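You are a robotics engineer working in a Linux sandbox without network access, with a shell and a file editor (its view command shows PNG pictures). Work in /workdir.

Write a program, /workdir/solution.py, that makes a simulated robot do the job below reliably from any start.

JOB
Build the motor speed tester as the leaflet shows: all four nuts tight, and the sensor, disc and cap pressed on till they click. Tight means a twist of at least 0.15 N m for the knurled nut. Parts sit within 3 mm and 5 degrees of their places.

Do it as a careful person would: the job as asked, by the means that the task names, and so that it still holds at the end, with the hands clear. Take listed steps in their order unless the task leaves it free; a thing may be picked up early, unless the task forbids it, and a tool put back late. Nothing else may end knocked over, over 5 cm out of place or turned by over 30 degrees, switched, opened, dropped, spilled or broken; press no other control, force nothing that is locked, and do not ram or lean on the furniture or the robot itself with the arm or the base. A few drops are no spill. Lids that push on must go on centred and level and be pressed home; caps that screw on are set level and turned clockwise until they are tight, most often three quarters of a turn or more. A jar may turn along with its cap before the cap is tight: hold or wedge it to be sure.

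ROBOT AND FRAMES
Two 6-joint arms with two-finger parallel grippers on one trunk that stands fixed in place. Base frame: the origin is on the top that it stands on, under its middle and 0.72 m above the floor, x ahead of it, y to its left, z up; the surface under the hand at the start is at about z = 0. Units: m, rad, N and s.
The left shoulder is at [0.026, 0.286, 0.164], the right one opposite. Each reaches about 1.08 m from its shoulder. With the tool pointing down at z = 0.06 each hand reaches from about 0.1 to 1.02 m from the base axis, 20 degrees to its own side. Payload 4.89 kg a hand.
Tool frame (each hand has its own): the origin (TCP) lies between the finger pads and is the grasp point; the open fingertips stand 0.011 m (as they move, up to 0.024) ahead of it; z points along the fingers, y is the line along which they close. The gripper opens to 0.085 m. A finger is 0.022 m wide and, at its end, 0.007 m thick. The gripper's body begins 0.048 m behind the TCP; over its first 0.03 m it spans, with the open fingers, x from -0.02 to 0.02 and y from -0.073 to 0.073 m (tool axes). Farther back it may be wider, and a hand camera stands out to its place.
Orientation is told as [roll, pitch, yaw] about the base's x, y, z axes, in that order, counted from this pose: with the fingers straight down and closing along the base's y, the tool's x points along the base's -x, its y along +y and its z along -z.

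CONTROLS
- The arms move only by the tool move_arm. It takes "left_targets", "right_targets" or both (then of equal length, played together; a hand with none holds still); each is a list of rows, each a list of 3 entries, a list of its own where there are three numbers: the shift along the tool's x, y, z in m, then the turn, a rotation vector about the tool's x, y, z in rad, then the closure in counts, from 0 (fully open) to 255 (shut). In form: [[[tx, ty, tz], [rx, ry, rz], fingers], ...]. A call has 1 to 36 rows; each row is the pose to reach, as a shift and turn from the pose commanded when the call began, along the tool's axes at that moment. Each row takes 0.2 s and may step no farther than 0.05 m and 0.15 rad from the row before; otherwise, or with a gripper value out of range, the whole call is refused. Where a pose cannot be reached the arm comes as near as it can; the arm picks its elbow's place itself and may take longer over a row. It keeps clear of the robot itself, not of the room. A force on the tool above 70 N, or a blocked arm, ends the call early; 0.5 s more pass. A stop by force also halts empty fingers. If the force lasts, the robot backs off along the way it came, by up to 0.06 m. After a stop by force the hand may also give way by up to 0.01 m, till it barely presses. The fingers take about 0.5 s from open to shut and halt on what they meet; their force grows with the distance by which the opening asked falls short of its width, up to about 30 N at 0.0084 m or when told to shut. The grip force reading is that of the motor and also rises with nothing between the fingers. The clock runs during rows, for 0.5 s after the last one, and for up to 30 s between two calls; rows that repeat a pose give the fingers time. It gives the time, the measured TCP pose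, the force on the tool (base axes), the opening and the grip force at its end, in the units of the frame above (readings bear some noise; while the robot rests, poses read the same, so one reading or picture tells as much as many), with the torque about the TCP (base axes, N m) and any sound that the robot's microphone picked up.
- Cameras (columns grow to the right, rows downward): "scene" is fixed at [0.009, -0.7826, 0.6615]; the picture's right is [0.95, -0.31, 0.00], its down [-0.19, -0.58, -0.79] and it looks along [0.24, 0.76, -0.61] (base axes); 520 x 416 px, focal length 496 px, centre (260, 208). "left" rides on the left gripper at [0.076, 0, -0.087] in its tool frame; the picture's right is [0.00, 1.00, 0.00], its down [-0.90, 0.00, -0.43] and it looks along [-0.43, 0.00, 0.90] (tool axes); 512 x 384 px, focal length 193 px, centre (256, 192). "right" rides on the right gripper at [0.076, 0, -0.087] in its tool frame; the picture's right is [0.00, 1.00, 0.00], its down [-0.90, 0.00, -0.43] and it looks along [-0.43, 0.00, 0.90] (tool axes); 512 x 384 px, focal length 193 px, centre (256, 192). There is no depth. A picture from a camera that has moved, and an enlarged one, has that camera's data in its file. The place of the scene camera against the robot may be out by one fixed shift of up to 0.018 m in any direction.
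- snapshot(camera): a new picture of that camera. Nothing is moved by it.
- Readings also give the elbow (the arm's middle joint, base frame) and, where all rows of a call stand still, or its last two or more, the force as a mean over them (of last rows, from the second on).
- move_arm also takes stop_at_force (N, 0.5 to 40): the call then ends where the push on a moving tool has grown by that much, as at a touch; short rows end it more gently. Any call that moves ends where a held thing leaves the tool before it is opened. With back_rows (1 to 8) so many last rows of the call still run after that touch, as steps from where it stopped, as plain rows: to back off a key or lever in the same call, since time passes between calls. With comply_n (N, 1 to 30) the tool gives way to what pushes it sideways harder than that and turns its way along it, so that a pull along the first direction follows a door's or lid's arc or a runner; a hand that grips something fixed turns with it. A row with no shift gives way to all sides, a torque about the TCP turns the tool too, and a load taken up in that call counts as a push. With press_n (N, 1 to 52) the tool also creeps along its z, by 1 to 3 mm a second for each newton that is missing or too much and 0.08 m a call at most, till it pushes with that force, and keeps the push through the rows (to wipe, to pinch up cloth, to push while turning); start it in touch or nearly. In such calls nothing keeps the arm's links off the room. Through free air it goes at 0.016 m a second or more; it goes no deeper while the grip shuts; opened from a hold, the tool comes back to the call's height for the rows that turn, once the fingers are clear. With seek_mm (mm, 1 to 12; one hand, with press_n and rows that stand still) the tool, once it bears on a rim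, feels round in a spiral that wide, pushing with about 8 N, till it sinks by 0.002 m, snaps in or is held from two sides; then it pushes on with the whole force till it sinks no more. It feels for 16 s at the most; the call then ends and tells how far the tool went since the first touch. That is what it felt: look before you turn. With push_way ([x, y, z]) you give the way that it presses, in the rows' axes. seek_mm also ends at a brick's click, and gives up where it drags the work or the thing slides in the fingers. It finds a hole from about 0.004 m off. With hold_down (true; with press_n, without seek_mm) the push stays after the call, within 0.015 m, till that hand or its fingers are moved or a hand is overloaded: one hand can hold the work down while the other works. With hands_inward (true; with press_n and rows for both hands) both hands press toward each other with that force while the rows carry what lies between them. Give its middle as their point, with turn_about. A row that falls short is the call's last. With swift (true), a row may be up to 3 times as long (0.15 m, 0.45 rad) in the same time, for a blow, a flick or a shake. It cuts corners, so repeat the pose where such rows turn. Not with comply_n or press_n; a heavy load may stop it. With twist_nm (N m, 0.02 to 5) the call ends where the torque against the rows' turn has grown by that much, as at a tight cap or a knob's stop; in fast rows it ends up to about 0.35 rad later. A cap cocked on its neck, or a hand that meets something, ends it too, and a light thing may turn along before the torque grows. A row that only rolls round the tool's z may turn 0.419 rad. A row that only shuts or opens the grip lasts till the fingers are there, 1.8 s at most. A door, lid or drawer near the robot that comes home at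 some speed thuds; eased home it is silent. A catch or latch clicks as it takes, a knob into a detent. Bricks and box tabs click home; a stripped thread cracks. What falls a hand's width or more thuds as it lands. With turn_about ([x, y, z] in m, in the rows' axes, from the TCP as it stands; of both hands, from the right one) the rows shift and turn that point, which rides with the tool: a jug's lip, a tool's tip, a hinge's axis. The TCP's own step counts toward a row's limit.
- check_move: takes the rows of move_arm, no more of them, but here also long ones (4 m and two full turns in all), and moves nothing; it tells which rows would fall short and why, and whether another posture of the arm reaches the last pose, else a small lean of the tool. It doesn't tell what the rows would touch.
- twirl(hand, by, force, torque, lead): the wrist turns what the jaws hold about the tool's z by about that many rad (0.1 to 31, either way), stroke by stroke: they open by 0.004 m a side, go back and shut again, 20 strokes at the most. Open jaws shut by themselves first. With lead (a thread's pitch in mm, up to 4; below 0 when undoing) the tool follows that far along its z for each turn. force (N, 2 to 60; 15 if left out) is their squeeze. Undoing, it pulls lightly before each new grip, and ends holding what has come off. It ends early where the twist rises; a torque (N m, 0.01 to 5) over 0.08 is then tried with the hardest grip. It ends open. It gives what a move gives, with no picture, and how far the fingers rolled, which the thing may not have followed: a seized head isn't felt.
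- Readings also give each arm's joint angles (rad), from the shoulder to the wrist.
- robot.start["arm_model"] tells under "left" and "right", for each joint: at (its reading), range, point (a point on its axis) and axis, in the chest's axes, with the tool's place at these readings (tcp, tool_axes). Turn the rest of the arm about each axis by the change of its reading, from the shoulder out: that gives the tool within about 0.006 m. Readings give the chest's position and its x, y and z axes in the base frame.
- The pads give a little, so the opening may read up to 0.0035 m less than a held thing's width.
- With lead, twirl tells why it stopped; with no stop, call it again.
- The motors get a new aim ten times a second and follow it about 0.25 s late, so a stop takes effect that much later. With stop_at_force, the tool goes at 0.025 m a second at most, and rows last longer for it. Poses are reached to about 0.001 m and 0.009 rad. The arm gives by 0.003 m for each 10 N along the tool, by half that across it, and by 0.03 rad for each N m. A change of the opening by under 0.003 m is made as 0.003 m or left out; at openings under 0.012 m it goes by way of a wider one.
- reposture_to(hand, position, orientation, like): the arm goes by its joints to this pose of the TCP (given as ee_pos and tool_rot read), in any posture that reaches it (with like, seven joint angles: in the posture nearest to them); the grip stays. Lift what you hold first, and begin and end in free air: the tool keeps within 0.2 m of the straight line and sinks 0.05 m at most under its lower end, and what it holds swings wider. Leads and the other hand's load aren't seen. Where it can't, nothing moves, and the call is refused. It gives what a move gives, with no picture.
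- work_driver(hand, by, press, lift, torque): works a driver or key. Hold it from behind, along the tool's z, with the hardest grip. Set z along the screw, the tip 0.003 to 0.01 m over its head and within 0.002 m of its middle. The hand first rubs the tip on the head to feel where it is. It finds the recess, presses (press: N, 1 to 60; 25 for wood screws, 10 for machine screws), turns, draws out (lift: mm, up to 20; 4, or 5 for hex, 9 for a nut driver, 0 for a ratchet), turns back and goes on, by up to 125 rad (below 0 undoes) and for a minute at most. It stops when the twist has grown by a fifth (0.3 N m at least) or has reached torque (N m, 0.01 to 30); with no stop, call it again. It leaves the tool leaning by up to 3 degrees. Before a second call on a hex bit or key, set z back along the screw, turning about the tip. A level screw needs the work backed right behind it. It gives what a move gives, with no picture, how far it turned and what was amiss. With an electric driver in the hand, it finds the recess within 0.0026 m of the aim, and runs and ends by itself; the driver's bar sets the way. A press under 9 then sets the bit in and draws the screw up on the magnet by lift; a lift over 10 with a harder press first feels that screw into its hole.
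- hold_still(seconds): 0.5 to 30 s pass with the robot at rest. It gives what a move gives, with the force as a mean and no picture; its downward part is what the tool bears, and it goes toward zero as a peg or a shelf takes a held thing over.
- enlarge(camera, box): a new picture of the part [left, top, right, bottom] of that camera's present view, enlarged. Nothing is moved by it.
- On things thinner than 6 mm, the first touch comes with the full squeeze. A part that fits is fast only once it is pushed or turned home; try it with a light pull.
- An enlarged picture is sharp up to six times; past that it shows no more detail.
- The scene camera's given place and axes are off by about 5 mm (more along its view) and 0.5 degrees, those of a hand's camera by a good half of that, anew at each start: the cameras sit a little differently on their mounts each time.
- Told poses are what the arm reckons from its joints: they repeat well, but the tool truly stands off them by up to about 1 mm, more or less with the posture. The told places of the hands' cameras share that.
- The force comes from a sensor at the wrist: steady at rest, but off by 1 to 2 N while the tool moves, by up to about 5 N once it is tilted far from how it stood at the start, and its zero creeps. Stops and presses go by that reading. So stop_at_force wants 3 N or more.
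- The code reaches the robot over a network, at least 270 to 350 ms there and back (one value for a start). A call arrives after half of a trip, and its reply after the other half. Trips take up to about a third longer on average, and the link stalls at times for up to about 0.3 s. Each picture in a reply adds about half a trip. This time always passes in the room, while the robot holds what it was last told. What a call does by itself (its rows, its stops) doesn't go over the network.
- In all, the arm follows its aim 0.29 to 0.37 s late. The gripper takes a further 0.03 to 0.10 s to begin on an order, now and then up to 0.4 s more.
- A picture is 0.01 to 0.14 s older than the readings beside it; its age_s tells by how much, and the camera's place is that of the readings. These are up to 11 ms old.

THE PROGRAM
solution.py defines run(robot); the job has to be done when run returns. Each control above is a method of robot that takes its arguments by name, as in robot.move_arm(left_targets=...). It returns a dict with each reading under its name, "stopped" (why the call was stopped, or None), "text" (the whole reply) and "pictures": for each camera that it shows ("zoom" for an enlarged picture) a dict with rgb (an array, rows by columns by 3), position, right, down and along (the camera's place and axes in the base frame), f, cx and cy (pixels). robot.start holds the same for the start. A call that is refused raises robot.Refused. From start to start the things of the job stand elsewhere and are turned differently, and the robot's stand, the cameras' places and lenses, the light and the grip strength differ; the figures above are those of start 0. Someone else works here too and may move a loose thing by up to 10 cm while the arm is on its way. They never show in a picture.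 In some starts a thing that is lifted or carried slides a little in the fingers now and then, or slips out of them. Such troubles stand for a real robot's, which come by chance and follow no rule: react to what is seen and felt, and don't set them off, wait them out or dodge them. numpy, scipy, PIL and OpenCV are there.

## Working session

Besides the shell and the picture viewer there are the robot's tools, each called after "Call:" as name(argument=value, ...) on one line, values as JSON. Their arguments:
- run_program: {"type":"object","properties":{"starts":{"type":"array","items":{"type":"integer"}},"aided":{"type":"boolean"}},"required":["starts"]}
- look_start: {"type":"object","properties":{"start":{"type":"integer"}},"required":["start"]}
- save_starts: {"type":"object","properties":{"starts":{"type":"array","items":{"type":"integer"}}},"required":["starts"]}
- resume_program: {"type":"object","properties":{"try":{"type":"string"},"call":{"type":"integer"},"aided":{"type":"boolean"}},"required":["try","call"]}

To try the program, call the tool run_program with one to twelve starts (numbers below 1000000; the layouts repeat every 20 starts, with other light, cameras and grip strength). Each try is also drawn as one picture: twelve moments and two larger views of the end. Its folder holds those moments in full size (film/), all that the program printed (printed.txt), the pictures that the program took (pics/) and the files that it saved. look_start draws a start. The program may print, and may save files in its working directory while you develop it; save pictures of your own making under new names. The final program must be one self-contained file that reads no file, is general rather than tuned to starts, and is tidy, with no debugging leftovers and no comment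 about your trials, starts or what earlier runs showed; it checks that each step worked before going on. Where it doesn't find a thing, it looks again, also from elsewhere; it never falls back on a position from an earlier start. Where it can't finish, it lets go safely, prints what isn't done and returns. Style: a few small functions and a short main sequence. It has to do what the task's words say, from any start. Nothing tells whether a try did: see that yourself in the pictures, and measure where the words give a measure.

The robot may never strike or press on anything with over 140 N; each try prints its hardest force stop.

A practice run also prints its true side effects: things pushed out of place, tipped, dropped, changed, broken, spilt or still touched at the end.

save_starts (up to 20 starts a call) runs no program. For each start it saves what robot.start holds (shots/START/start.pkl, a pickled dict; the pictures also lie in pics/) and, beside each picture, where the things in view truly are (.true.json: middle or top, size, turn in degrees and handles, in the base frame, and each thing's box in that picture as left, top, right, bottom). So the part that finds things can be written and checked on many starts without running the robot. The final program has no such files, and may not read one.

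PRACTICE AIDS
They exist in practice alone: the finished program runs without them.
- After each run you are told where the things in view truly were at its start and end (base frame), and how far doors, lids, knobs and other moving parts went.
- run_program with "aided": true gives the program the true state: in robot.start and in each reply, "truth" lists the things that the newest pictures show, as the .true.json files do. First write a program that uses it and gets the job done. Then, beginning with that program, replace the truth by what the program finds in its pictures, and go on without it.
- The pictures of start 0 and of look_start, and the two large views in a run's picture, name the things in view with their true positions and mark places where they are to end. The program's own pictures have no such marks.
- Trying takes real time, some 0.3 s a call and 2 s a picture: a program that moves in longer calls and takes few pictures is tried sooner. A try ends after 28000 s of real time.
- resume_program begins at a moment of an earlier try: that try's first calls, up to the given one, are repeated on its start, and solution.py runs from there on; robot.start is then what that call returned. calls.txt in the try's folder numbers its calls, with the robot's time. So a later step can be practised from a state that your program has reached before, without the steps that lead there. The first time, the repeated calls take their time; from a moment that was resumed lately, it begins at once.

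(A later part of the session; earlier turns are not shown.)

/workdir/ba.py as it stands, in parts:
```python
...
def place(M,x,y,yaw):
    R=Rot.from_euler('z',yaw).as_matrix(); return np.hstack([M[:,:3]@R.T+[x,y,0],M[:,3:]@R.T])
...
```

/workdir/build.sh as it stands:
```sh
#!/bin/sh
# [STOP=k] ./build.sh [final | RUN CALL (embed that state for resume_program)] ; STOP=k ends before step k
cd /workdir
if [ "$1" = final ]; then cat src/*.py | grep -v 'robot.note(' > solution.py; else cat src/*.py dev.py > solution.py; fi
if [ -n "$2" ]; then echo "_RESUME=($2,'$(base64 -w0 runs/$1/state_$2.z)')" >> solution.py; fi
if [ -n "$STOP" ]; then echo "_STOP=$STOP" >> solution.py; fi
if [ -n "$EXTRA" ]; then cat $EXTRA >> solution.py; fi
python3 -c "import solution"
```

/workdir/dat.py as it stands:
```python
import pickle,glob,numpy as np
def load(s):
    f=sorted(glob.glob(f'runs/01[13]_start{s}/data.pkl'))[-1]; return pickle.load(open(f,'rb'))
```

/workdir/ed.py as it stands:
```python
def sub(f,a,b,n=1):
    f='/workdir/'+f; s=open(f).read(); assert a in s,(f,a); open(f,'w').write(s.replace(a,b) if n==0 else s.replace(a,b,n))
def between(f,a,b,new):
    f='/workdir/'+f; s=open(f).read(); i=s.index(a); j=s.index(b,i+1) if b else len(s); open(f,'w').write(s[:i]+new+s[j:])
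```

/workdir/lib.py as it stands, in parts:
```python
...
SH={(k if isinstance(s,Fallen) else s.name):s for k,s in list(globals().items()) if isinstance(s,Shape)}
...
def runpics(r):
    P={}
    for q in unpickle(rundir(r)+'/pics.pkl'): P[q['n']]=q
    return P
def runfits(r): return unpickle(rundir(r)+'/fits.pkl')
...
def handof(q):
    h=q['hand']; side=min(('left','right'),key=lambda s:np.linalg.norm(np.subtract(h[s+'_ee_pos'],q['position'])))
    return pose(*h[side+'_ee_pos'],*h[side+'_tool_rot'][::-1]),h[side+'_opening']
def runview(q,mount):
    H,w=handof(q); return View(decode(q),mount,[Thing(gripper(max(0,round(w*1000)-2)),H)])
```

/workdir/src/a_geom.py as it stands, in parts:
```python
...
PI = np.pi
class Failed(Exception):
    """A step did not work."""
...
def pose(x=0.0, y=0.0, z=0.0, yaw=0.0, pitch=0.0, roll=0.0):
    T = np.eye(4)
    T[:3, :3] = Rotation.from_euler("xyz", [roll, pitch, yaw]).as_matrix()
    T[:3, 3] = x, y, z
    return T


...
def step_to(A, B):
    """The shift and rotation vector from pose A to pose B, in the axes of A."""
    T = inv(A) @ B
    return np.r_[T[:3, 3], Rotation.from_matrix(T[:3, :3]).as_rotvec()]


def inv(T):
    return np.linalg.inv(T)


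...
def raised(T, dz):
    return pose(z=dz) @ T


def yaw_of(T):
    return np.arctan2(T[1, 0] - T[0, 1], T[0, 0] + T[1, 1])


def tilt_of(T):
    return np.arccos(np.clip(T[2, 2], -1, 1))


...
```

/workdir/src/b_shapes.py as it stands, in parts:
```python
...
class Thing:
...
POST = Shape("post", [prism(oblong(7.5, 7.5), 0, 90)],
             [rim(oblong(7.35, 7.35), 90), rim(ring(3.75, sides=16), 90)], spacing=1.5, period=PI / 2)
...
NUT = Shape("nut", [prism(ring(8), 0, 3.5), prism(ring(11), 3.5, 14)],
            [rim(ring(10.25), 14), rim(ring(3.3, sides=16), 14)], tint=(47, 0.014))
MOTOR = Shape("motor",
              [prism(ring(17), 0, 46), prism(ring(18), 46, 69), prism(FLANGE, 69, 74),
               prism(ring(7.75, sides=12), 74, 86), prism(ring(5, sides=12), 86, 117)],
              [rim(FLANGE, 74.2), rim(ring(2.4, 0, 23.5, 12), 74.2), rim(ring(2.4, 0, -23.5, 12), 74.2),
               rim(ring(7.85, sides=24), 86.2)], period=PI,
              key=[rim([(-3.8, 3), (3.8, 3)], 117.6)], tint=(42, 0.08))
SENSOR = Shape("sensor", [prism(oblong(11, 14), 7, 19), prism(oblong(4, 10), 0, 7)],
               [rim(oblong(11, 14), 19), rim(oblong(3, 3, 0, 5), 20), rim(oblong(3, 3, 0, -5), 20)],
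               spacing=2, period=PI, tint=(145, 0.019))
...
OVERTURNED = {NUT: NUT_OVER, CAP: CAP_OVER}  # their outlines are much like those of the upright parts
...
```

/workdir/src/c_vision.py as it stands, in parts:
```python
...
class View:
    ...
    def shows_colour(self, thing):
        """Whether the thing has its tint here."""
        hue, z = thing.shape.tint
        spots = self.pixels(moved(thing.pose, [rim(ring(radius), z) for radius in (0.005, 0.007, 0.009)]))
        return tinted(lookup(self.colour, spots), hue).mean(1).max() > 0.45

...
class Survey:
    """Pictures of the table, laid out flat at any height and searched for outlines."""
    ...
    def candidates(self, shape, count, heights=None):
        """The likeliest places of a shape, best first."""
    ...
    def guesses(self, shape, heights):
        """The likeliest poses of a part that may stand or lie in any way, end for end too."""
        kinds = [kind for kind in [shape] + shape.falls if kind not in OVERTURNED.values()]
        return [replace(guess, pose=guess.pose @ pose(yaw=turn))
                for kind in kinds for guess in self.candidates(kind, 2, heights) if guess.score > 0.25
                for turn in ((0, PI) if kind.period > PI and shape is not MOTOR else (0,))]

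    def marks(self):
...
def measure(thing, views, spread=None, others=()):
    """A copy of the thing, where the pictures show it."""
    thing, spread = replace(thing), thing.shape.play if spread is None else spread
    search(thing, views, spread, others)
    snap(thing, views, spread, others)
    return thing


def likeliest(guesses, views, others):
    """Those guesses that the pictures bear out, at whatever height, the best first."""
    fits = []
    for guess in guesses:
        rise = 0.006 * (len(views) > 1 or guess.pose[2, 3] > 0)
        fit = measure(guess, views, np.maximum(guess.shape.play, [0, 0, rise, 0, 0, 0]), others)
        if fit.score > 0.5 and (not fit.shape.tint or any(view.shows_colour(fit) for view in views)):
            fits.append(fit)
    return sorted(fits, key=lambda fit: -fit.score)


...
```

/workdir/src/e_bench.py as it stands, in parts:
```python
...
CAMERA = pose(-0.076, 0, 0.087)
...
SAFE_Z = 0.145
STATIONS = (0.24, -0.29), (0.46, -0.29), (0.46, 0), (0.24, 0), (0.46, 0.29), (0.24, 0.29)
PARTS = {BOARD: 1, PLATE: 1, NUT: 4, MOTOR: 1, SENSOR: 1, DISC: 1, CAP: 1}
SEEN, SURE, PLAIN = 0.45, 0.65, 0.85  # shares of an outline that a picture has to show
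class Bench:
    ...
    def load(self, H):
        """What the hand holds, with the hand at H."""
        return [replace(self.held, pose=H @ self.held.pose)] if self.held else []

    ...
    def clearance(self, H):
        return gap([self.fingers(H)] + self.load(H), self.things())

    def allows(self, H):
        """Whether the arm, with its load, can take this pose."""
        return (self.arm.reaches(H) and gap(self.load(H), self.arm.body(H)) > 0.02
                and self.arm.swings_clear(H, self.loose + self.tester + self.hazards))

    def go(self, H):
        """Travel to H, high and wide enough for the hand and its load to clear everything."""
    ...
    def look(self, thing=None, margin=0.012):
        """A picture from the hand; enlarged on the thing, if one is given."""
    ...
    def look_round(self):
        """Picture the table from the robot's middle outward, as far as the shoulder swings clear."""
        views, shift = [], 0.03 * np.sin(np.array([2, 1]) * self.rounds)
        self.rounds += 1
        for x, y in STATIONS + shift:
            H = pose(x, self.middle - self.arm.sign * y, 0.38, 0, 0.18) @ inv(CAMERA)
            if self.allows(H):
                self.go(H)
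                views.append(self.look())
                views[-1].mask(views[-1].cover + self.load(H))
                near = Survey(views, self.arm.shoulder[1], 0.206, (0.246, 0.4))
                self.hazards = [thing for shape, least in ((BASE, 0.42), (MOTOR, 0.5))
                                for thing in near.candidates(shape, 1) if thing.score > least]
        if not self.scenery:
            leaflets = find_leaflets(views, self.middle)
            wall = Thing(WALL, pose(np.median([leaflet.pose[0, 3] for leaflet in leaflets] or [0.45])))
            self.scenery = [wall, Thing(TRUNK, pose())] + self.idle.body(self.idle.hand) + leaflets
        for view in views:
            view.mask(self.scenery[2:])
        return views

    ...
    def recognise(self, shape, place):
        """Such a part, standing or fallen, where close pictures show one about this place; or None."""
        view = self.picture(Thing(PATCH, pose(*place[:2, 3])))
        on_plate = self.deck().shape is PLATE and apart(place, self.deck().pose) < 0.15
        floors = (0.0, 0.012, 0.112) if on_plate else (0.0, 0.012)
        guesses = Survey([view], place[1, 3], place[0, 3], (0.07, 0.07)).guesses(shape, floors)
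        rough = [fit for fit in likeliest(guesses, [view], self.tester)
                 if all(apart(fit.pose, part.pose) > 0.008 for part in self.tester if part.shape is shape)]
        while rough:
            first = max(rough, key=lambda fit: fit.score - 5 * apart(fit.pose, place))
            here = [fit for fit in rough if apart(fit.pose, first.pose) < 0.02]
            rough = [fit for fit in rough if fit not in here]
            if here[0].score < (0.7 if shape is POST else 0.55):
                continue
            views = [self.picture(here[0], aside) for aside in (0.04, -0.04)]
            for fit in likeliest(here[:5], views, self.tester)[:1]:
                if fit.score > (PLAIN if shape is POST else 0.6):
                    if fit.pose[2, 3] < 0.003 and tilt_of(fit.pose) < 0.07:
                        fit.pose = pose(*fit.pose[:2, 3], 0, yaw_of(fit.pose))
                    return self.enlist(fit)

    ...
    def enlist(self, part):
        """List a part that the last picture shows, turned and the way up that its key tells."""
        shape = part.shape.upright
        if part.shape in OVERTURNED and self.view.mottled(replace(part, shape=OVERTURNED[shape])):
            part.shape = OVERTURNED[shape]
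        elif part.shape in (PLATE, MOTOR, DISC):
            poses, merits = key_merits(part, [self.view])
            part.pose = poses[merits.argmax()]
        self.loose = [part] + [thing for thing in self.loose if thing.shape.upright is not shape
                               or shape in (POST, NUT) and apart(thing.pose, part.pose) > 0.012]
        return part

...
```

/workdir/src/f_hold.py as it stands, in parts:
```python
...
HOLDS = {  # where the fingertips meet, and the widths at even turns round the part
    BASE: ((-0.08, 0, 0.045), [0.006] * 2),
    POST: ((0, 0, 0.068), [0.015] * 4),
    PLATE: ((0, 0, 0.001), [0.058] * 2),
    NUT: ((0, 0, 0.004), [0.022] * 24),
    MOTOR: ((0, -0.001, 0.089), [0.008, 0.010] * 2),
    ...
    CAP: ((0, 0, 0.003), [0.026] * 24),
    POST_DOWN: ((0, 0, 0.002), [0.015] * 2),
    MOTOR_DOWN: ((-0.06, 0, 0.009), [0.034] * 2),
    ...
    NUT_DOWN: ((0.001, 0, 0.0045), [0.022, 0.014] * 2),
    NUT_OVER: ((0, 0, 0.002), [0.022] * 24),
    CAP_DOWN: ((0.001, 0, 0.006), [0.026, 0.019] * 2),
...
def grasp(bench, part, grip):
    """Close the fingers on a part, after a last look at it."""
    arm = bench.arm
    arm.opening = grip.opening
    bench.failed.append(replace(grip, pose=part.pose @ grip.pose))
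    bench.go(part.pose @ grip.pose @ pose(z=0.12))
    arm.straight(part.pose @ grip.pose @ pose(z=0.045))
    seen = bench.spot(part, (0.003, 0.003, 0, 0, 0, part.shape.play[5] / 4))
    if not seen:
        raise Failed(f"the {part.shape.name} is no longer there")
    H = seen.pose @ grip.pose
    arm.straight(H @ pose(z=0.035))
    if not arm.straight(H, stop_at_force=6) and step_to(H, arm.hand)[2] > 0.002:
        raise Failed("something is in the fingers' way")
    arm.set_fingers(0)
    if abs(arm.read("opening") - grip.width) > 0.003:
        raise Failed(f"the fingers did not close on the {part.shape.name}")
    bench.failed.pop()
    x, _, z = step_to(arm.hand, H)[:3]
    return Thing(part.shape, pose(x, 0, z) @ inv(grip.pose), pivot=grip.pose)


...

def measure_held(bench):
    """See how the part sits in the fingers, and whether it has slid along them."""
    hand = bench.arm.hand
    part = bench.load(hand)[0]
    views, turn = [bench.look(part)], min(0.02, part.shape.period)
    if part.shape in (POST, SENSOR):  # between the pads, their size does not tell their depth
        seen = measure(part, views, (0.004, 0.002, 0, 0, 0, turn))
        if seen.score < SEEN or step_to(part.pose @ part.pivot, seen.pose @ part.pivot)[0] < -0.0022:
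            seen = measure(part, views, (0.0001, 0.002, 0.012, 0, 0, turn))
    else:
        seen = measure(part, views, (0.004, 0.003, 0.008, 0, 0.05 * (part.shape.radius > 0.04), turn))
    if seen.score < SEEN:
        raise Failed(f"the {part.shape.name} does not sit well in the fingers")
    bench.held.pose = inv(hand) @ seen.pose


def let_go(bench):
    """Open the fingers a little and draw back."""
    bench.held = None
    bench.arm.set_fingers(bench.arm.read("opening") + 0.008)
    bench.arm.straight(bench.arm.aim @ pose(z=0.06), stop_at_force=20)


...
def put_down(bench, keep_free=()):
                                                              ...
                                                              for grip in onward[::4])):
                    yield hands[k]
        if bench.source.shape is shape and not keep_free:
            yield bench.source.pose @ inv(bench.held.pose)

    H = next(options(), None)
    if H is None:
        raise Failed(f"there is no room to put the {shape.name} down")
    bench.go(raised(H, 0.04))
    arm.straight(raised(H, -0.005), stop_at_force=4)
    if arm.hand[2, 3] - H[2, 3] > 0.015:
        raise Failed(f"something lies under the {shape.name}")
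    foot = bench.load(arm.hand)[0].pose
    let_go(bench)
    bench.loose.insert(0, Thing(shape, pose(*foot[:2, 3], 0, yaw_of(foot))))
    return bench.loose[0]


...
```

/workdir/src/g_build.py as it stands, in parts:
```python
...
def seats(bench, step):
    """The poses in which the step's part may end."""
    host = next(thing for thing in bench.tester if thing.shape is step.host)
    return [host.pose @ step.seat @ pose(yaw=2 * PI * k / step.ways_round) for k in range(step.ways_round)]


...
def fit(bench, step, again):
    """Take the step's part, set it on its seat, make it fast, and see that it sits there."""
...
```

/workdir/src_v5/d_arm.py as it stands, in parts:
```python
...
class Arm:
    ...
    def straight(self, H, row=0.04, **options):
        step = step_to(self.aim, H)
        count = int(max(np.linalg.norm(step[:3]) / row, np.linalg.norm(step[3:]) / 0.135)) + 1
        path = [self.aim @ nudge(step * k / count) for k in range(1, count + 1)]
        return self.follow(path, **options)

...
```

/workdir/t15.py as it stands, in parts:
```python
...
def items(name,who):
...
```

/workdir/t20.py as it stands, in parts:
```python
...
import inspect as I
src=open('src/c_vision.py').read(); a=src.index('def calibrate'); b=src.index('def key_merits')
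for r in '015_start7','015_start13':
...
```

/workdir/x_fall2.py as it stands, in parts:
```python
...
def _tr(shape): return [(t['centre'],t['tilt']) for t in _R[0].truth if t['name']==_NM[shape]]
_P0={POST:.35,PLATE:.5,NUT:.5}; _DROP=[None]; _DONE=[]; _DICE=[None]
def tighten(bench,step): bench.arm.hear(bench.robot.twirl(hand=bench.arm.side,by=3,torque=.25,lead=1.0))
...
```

View /workdir/pics/g.png

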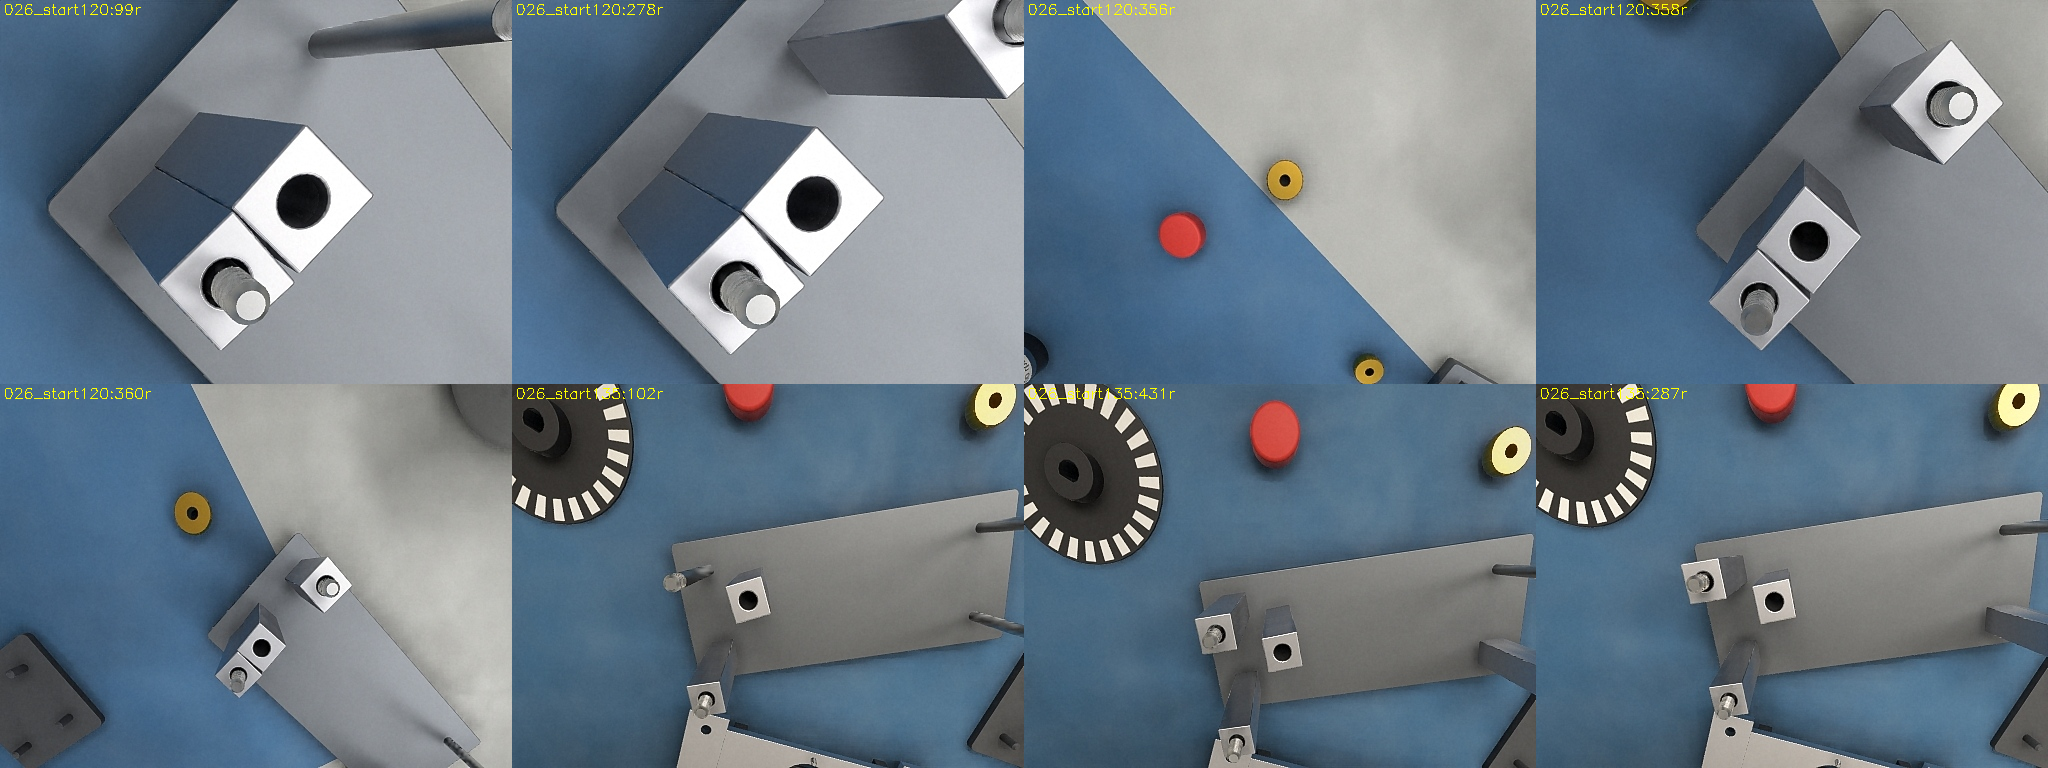

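```bash
cd /workdir && python3 - <<'E'
from ed import *
sub('src/c_vision.py','''        return [replace(guess, pose=guess.pose @ pose(yaw=turn))
                for kind in kinds for guess in self.candidates(kind, 2, heights) if guess.score > 0.25
                for turn in ((0, PI) if kind.period > PI and shape is not MOTOR else (0,))]
''','''        return [replace(guess, pose=guess.pose @ pose(yaw=turn)) for kind, z in product(kinds, heights)
                for guess in self.candidates(kind, 2, [z]) if guess.score > 0.25
                for turn in ((0, PI) if kind.period > PI and shape is not MOTOR else (0,))]
''')
sub('src/c_vision.py','''        if fit.score > 0.5 and (not fit.shape.tint or any(view.shows_colour(fit) for view in views)):
            fits.append(fit)
''','''        coloured = not fit.shape.tint or any(view.shows_colour(fit) for view in views)
        if fit.score > 0.5 and fit.pose[2, 3] > -0.005 and coloured:
            fits.append(fit)
''')
sub('src/e_bench.py','''                    if fit.pose[2, 3] < 0.003 and tilt_of(fit.pose) < 0.07:
                        fit.pose = pose(*fit.pose[:2, 3], 0, yaw_of(fit.pose))
''','')
sub('src/e_bench.py','''        shape = part.shape.upright
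        if part.shape in OVERTURNED''','''        shape = part.shape.upright
        if part.pose[2, 3] < 0.003 and tilt_of(part.pose) < 0.06:
            part.pose = pose(*part.pose[:2, 3], 0, yaw_of(part.pose))
        if part.shape in OVERTURNED''')
sub('src/e_bench.py','STATIONS = (0.24, -0.29), (0.46, -0.29), (0.46, 0), (0.24, 0), (0.46, 0.29), (0.24, 0.29)','STATIONS = (0.24, -0.29), (0.44, -0.29), (0.44, 0), (0.24, 0), (0.44, 0.29), (0.24, 0.29)')
sub('src/e_bench.py','''            H = pose(x, self.middle - self.arm.sign * y, 0.38, 0, 0.18) @ inv(CAMERA)
            if self.allows(H):
                self.go(H)
''','''            hands = [pose(x - back, self.middle - self.arm.sign * y, 0.38, 0, 0.18) @ inv(CAMERA)
                     for back in (0, 0.04, 0.08)]
            for H in [H for H in hands if self.allows(H) and self.clearance(H) > 0.015][:1]:
                self.go(H)
''')
sub('src/f_hold.py','POST: ((0, 0, 0.068)','POST: ((0, 0, 0.064)')
sub('src/f_hold.py','POST_DOWN: ((0, 0, 0.002)','POST_DOWN: ((0, 0, 0.003)')
sub('src/f_hold.py','NUT_OVER: ((0, 0, 0.002)','NUT_OVER: ((0, 0, 0.003)')
sub('src/f_hold.py','step_to(H, arm.hand)[2] > 0.002','step_to(H, arm.hand)[2] > 0.003')
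between('src/f_hold.py','def measure_held','def let_go','''def measure_held(bench):
    """See how the part sits in the fingers, and whether it has slid along them."""
    hand = bench.arm.hand
    part = bench.load(hand)[0]
    views, shape = [bench.look(part, 0.016)], part.shape
    narrow = shape in (POST, SENSOR)  # between the pads, their size does not tell their depth
    spread = np.array([0.004, 0.0025, 0.008, 0, 0.05 * (shape.radius > 0.04), min(0.02, shape.period)])
    seen = measure(part, views, spread * [1, 1, not narrow, 1, 1, 1])
    if seen.score < SURE or narrow and step_to(part.pose @ part.pivot, seen.pose @ part.pivot)[0] < -0.0022:
        spread[0] *= 0.025 if narrow else 1
        slides = np.arange(0.004, shape.height - HOLDS[shape][0][2], 0.008)
        fits = [measure(replace(part, pose=raised(part.pose, -slide)), views, spread) for slide in slides]
        seen = max(fits + [seen] * (not narrow), key=lambda fit: fit.score)
    if seen.score < SEEN:
        raise Failed(f"the {shape.name} does not sit well in the fingers")
    bench.held.pose = inv(hand) @ seen.pose


''')
sub('src/f_hold.py','''    bench.go(raised(H, 0.04))
    arm.straight(raised(H, -0.005), stop_at_force=4)
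    if arm.hand[2, 3] - H[2, 3] > 0.015:''','''    bench.go(raised(H, 0.045))
    arm.straight(raised(H, -0.005), stop_at_force=4)
    if arm.hand[2, 3] - H[2, 3] > 0.03:''')
E
cat >> x_fall2.py <<'E'
_confirm=confirm
def confirm(bench,step,foot):
    if step.shape is not NUT: return _confirm(bench,step,foot)
    bench.tester.append(Thing(NUT,raised(seats(bench,step)[0],.004))); bench.arm.sounds.clear()
E
cat > t56.py <<'E'
# replay measure_held on all logged held pictures
from lib import *
import re
class B: pass
def replay(r,only=None):
    P=runpics(r); done=set()
    for f in runfits(r):
        if f['who']!='measure_held' or f['n'][0] in done: continue
        n=f['n'][0]; done.add(n)
        if only and n not in only: continue
        H,w=handof(P[n]); b=B(); b.arm=B(); b.arm.hand=H; s=SH[f['name']]
        b.held=Thing(s,inv(H)@f['before'],pivot=f['pivot']); b.load=lambda H:[replace(b.held,pose=H@b.held.pose)]; b.look=lambda *a:runview(P[n],f['mount'])
        try: measure_held(b); d=step_to(f['before']@f['pivot'],H@b.held.pose@f['pivot']); res=(d[:3]*1000).round(1)
        except Failed: res='FAIL'
        old=(step_to(f['before']@f['pivot'],f['pose']@f['pivot'])[:3]*1000).round(1)
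        if only or isinstance(res,str) or abs(res-old).max()>.8 or abs(res).max()>2.2: print(r,n,s.name,res,'old',old,round(f['score'],2))
    return len(done)
replay('026_start131',[39]); replay('026_start128',[308])
print(sum(replay(d.split('/')[-1]) for d in sorted(glob.glob('runs/022_*'))))
E
time python3 t56.py
```

```text
026_start131 39 post [ -0.1  -0.2 -15.1] old [ 2.1 -1.2  0. ] 0.32
026_start128 308 post [  0.1   0.2 -15.6] old [-2.1  1.5  0. ] 0.33
022_start74 167 nut [ 0.5  0.7 -2.5] old [ 0.5  0.7 -2.6] 0.98
022_start74 314 sensor [ 0.2 -0.3 -3.3] old [-2.6 -0.4 -0. ] 0.55
022_start81 384 sensor [ 0.1 -0.4 -2.7] old [-2.3 -0.5  0. ] 0.51
106
real	0m9.284s
user	0m8.600s
sys	0m0.743s
```

```bash
cd /workdir && cat t51.py; cat > t57.py <<'E'
from lib import *
import re
def rec(r,n,shape,place,floors=(0,.012)):
    P=runpics(r); m=[f['mount'] for f in runfits(r)][-1]; v=runview(P[n],m); t0=time.time()
    g=Survey([v],place[1],place[0],(.07,.07)).guesses(shape,floors); fits=likeliest(g,[v],[])
    KN={v:k for k,v in SH.items()}
    print(r,n,len(g),[(KN[f.shape],(f.pose[:3,3]*1000).round().tolist(),round(float(f.score),2)) for f in fits[:4]],round(time.time()-t0,1))
rec('026_start135',102,POST,(.357,-.175)); rec('026_start135',287,POST,(.356,-.175)); rec('026_start120',95,POST,(.18,.077)); rec('026_start120',356,POST,(.196,.042))
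E
python3 t57.py; grep -n "^\[9[3-9]\]" runs/026_start120/log.txt | cut -c1-150
```

```text
# offline: hypotheses on the patch views of run 024 in which the dropped part is in sight
from lib import *
import re,ast
def cases(run='024'):
    for d in sorted(glob.glob(f'runs/{run}_start*')):
        r=d[5:]; tr=None; seen=set()
        for l in open(d+'/log.txt'):
            if l.startswith('## LANDED'): tr=ast.literal_eval(l[l.index('['):l.index(' changes')])
            if l.startswith('## PUT') or l.startswith('## DROPPED'): tr=None
            if l.startswith('## RECOG') and tr:
                _,_,n,name=l.split()[:4]; xy=np.array(ast.literal_eval(l[l.index('['):l.index(']')+1]))/1000
                for c,t in tr:
                    if np.hypot(*(xy-c[:2]))<.05 and (t or name not in('post','nut')) and (r,name,tuple(c)) not in seen:
                        seen.add((r,name,tuple(c))); yield r,int(n),name,xy,c,t
KN={v:k for k,v in SH.items()}
if __name__=='__main__':
  C={}; ims=[]
  for r,n,name,xy,c,t in cases():
    if name not in sys.argv[1:]: continue
    if r not in C: C={r:(runpics(r),runfits(r)[-1]['mount'])}
    v=runview(C[r][0][n],C[r][1]); shape=SH[name]; t0=time.time()
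    near=Survey([v],xy[1],xy[0],(.07,.07))
    fits=likeliest(near.guesses(shape,[0,.012]),[v],[])
    print(r[-3:],n,name,c,t,[(KN[f.shape],round(float(f.score),2),round(np.degrees(yaw_of(f.pose))),round(f.pose[2,3]*1000),round(np.degrees(tilt_of(f.pose)))) for f in fits[:3]],round(time.time()-t0,1))
    if fits:
        u,w=v.pixels(moved(fits[0].pose,fits[0].shape.edges)).mean(0).astype(int); h=100 if name in('post','motor') else 50
        im=np.pad(show(v,fits[:1],2),((200,200),(200,200),(0,0)))[2*w+200-2*h:2*w+200+2*h,2*u+200-2*h:2*u+200+2*h]; ims.append(cv2.resize(im,(250,250)))
  tile(ims,6)
026_start135 102 8 [('post', [346.0, -184.0, 13.0], 1.0), ('post', [391.0, -192.0, 16.0], 0.89), ('post', [397.0, -192.0, 0.0], 0.66), ('POST_DOWN', [327.0, -190.0, 8.0], 0.59)] 0.6
026_start135 287 8 [('post', [344.0, -183.0, 13.0], 1.0), ('post', [389.0, -193.0, 16.0], 0.89), ('post', [345.0, -214.0, 0.0], 0.61), ('post', [346.0, -183.0, 0.0], 0.55)] 0.6
026_start120 95 8 [('post', [198.0, 50.0, 14.0], 0.98), ('post', [213.0, 55.0, 14.0], 0.89), ('post', [201.0, 49.0, 0.0], 0.55), ('POST_DOWN', [221.0, 107.0, 2.0], 0.54)] 0.6
026_start120 356 2 [] 0.2
187:[93] enlarge {'camera': 'right', 'box': [159, 3, 350, 209]} <recognise/picture/look> cpu=40 rss=261
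189:[94] move_arm {'right_targets': '8 rows last [-0.0758, 0.279, -0.0] [-0.0, 0.0, -0.524] 149'} <go/_trav/travel> cpu=41 rss=261
191:[95] enlarge {'camera': 'right', 'box': [160, 3, 351, 209]} <recognise/picture/look> cpu=41 rss=261
192:[96] move_arm {'right_targets': '2 rows last [0.006, 0.0085, 0.0] [0.0, -0.0, -0.0] 149'} <go/_trav/travel> cpu=41 rss=261
194:[97] enlarge {'camera': 'right', 'box': [163, 85, 248, 159]} <recognise/picture/look> cpu=41 rss=261
195:[98] move_arm {'right_targets': '3 rows last [-0.0001, -0.08, -0.0] [0.0, -0.0, 0.0] 149'} <go/_trav/travel> cpu=41 rss=261
197:[99] enlarge {'camera': 'right', 'box': [261, 84, 346, 159]} <recognise/picture/look> cpu=41 rss=261
```

```bash
cd /workdir && sed -i 's/_P0={POST:.35,PLATE:.5,NUT:.5}/_P0={POST:.2,PLATE:.25,NUT:.6}/' x_fall2.py && EXTRA=x_fall2.py ./build.sh && python3 -m pyflakes solution.py 2>/dev/null | head
```

```text
(no output)
```

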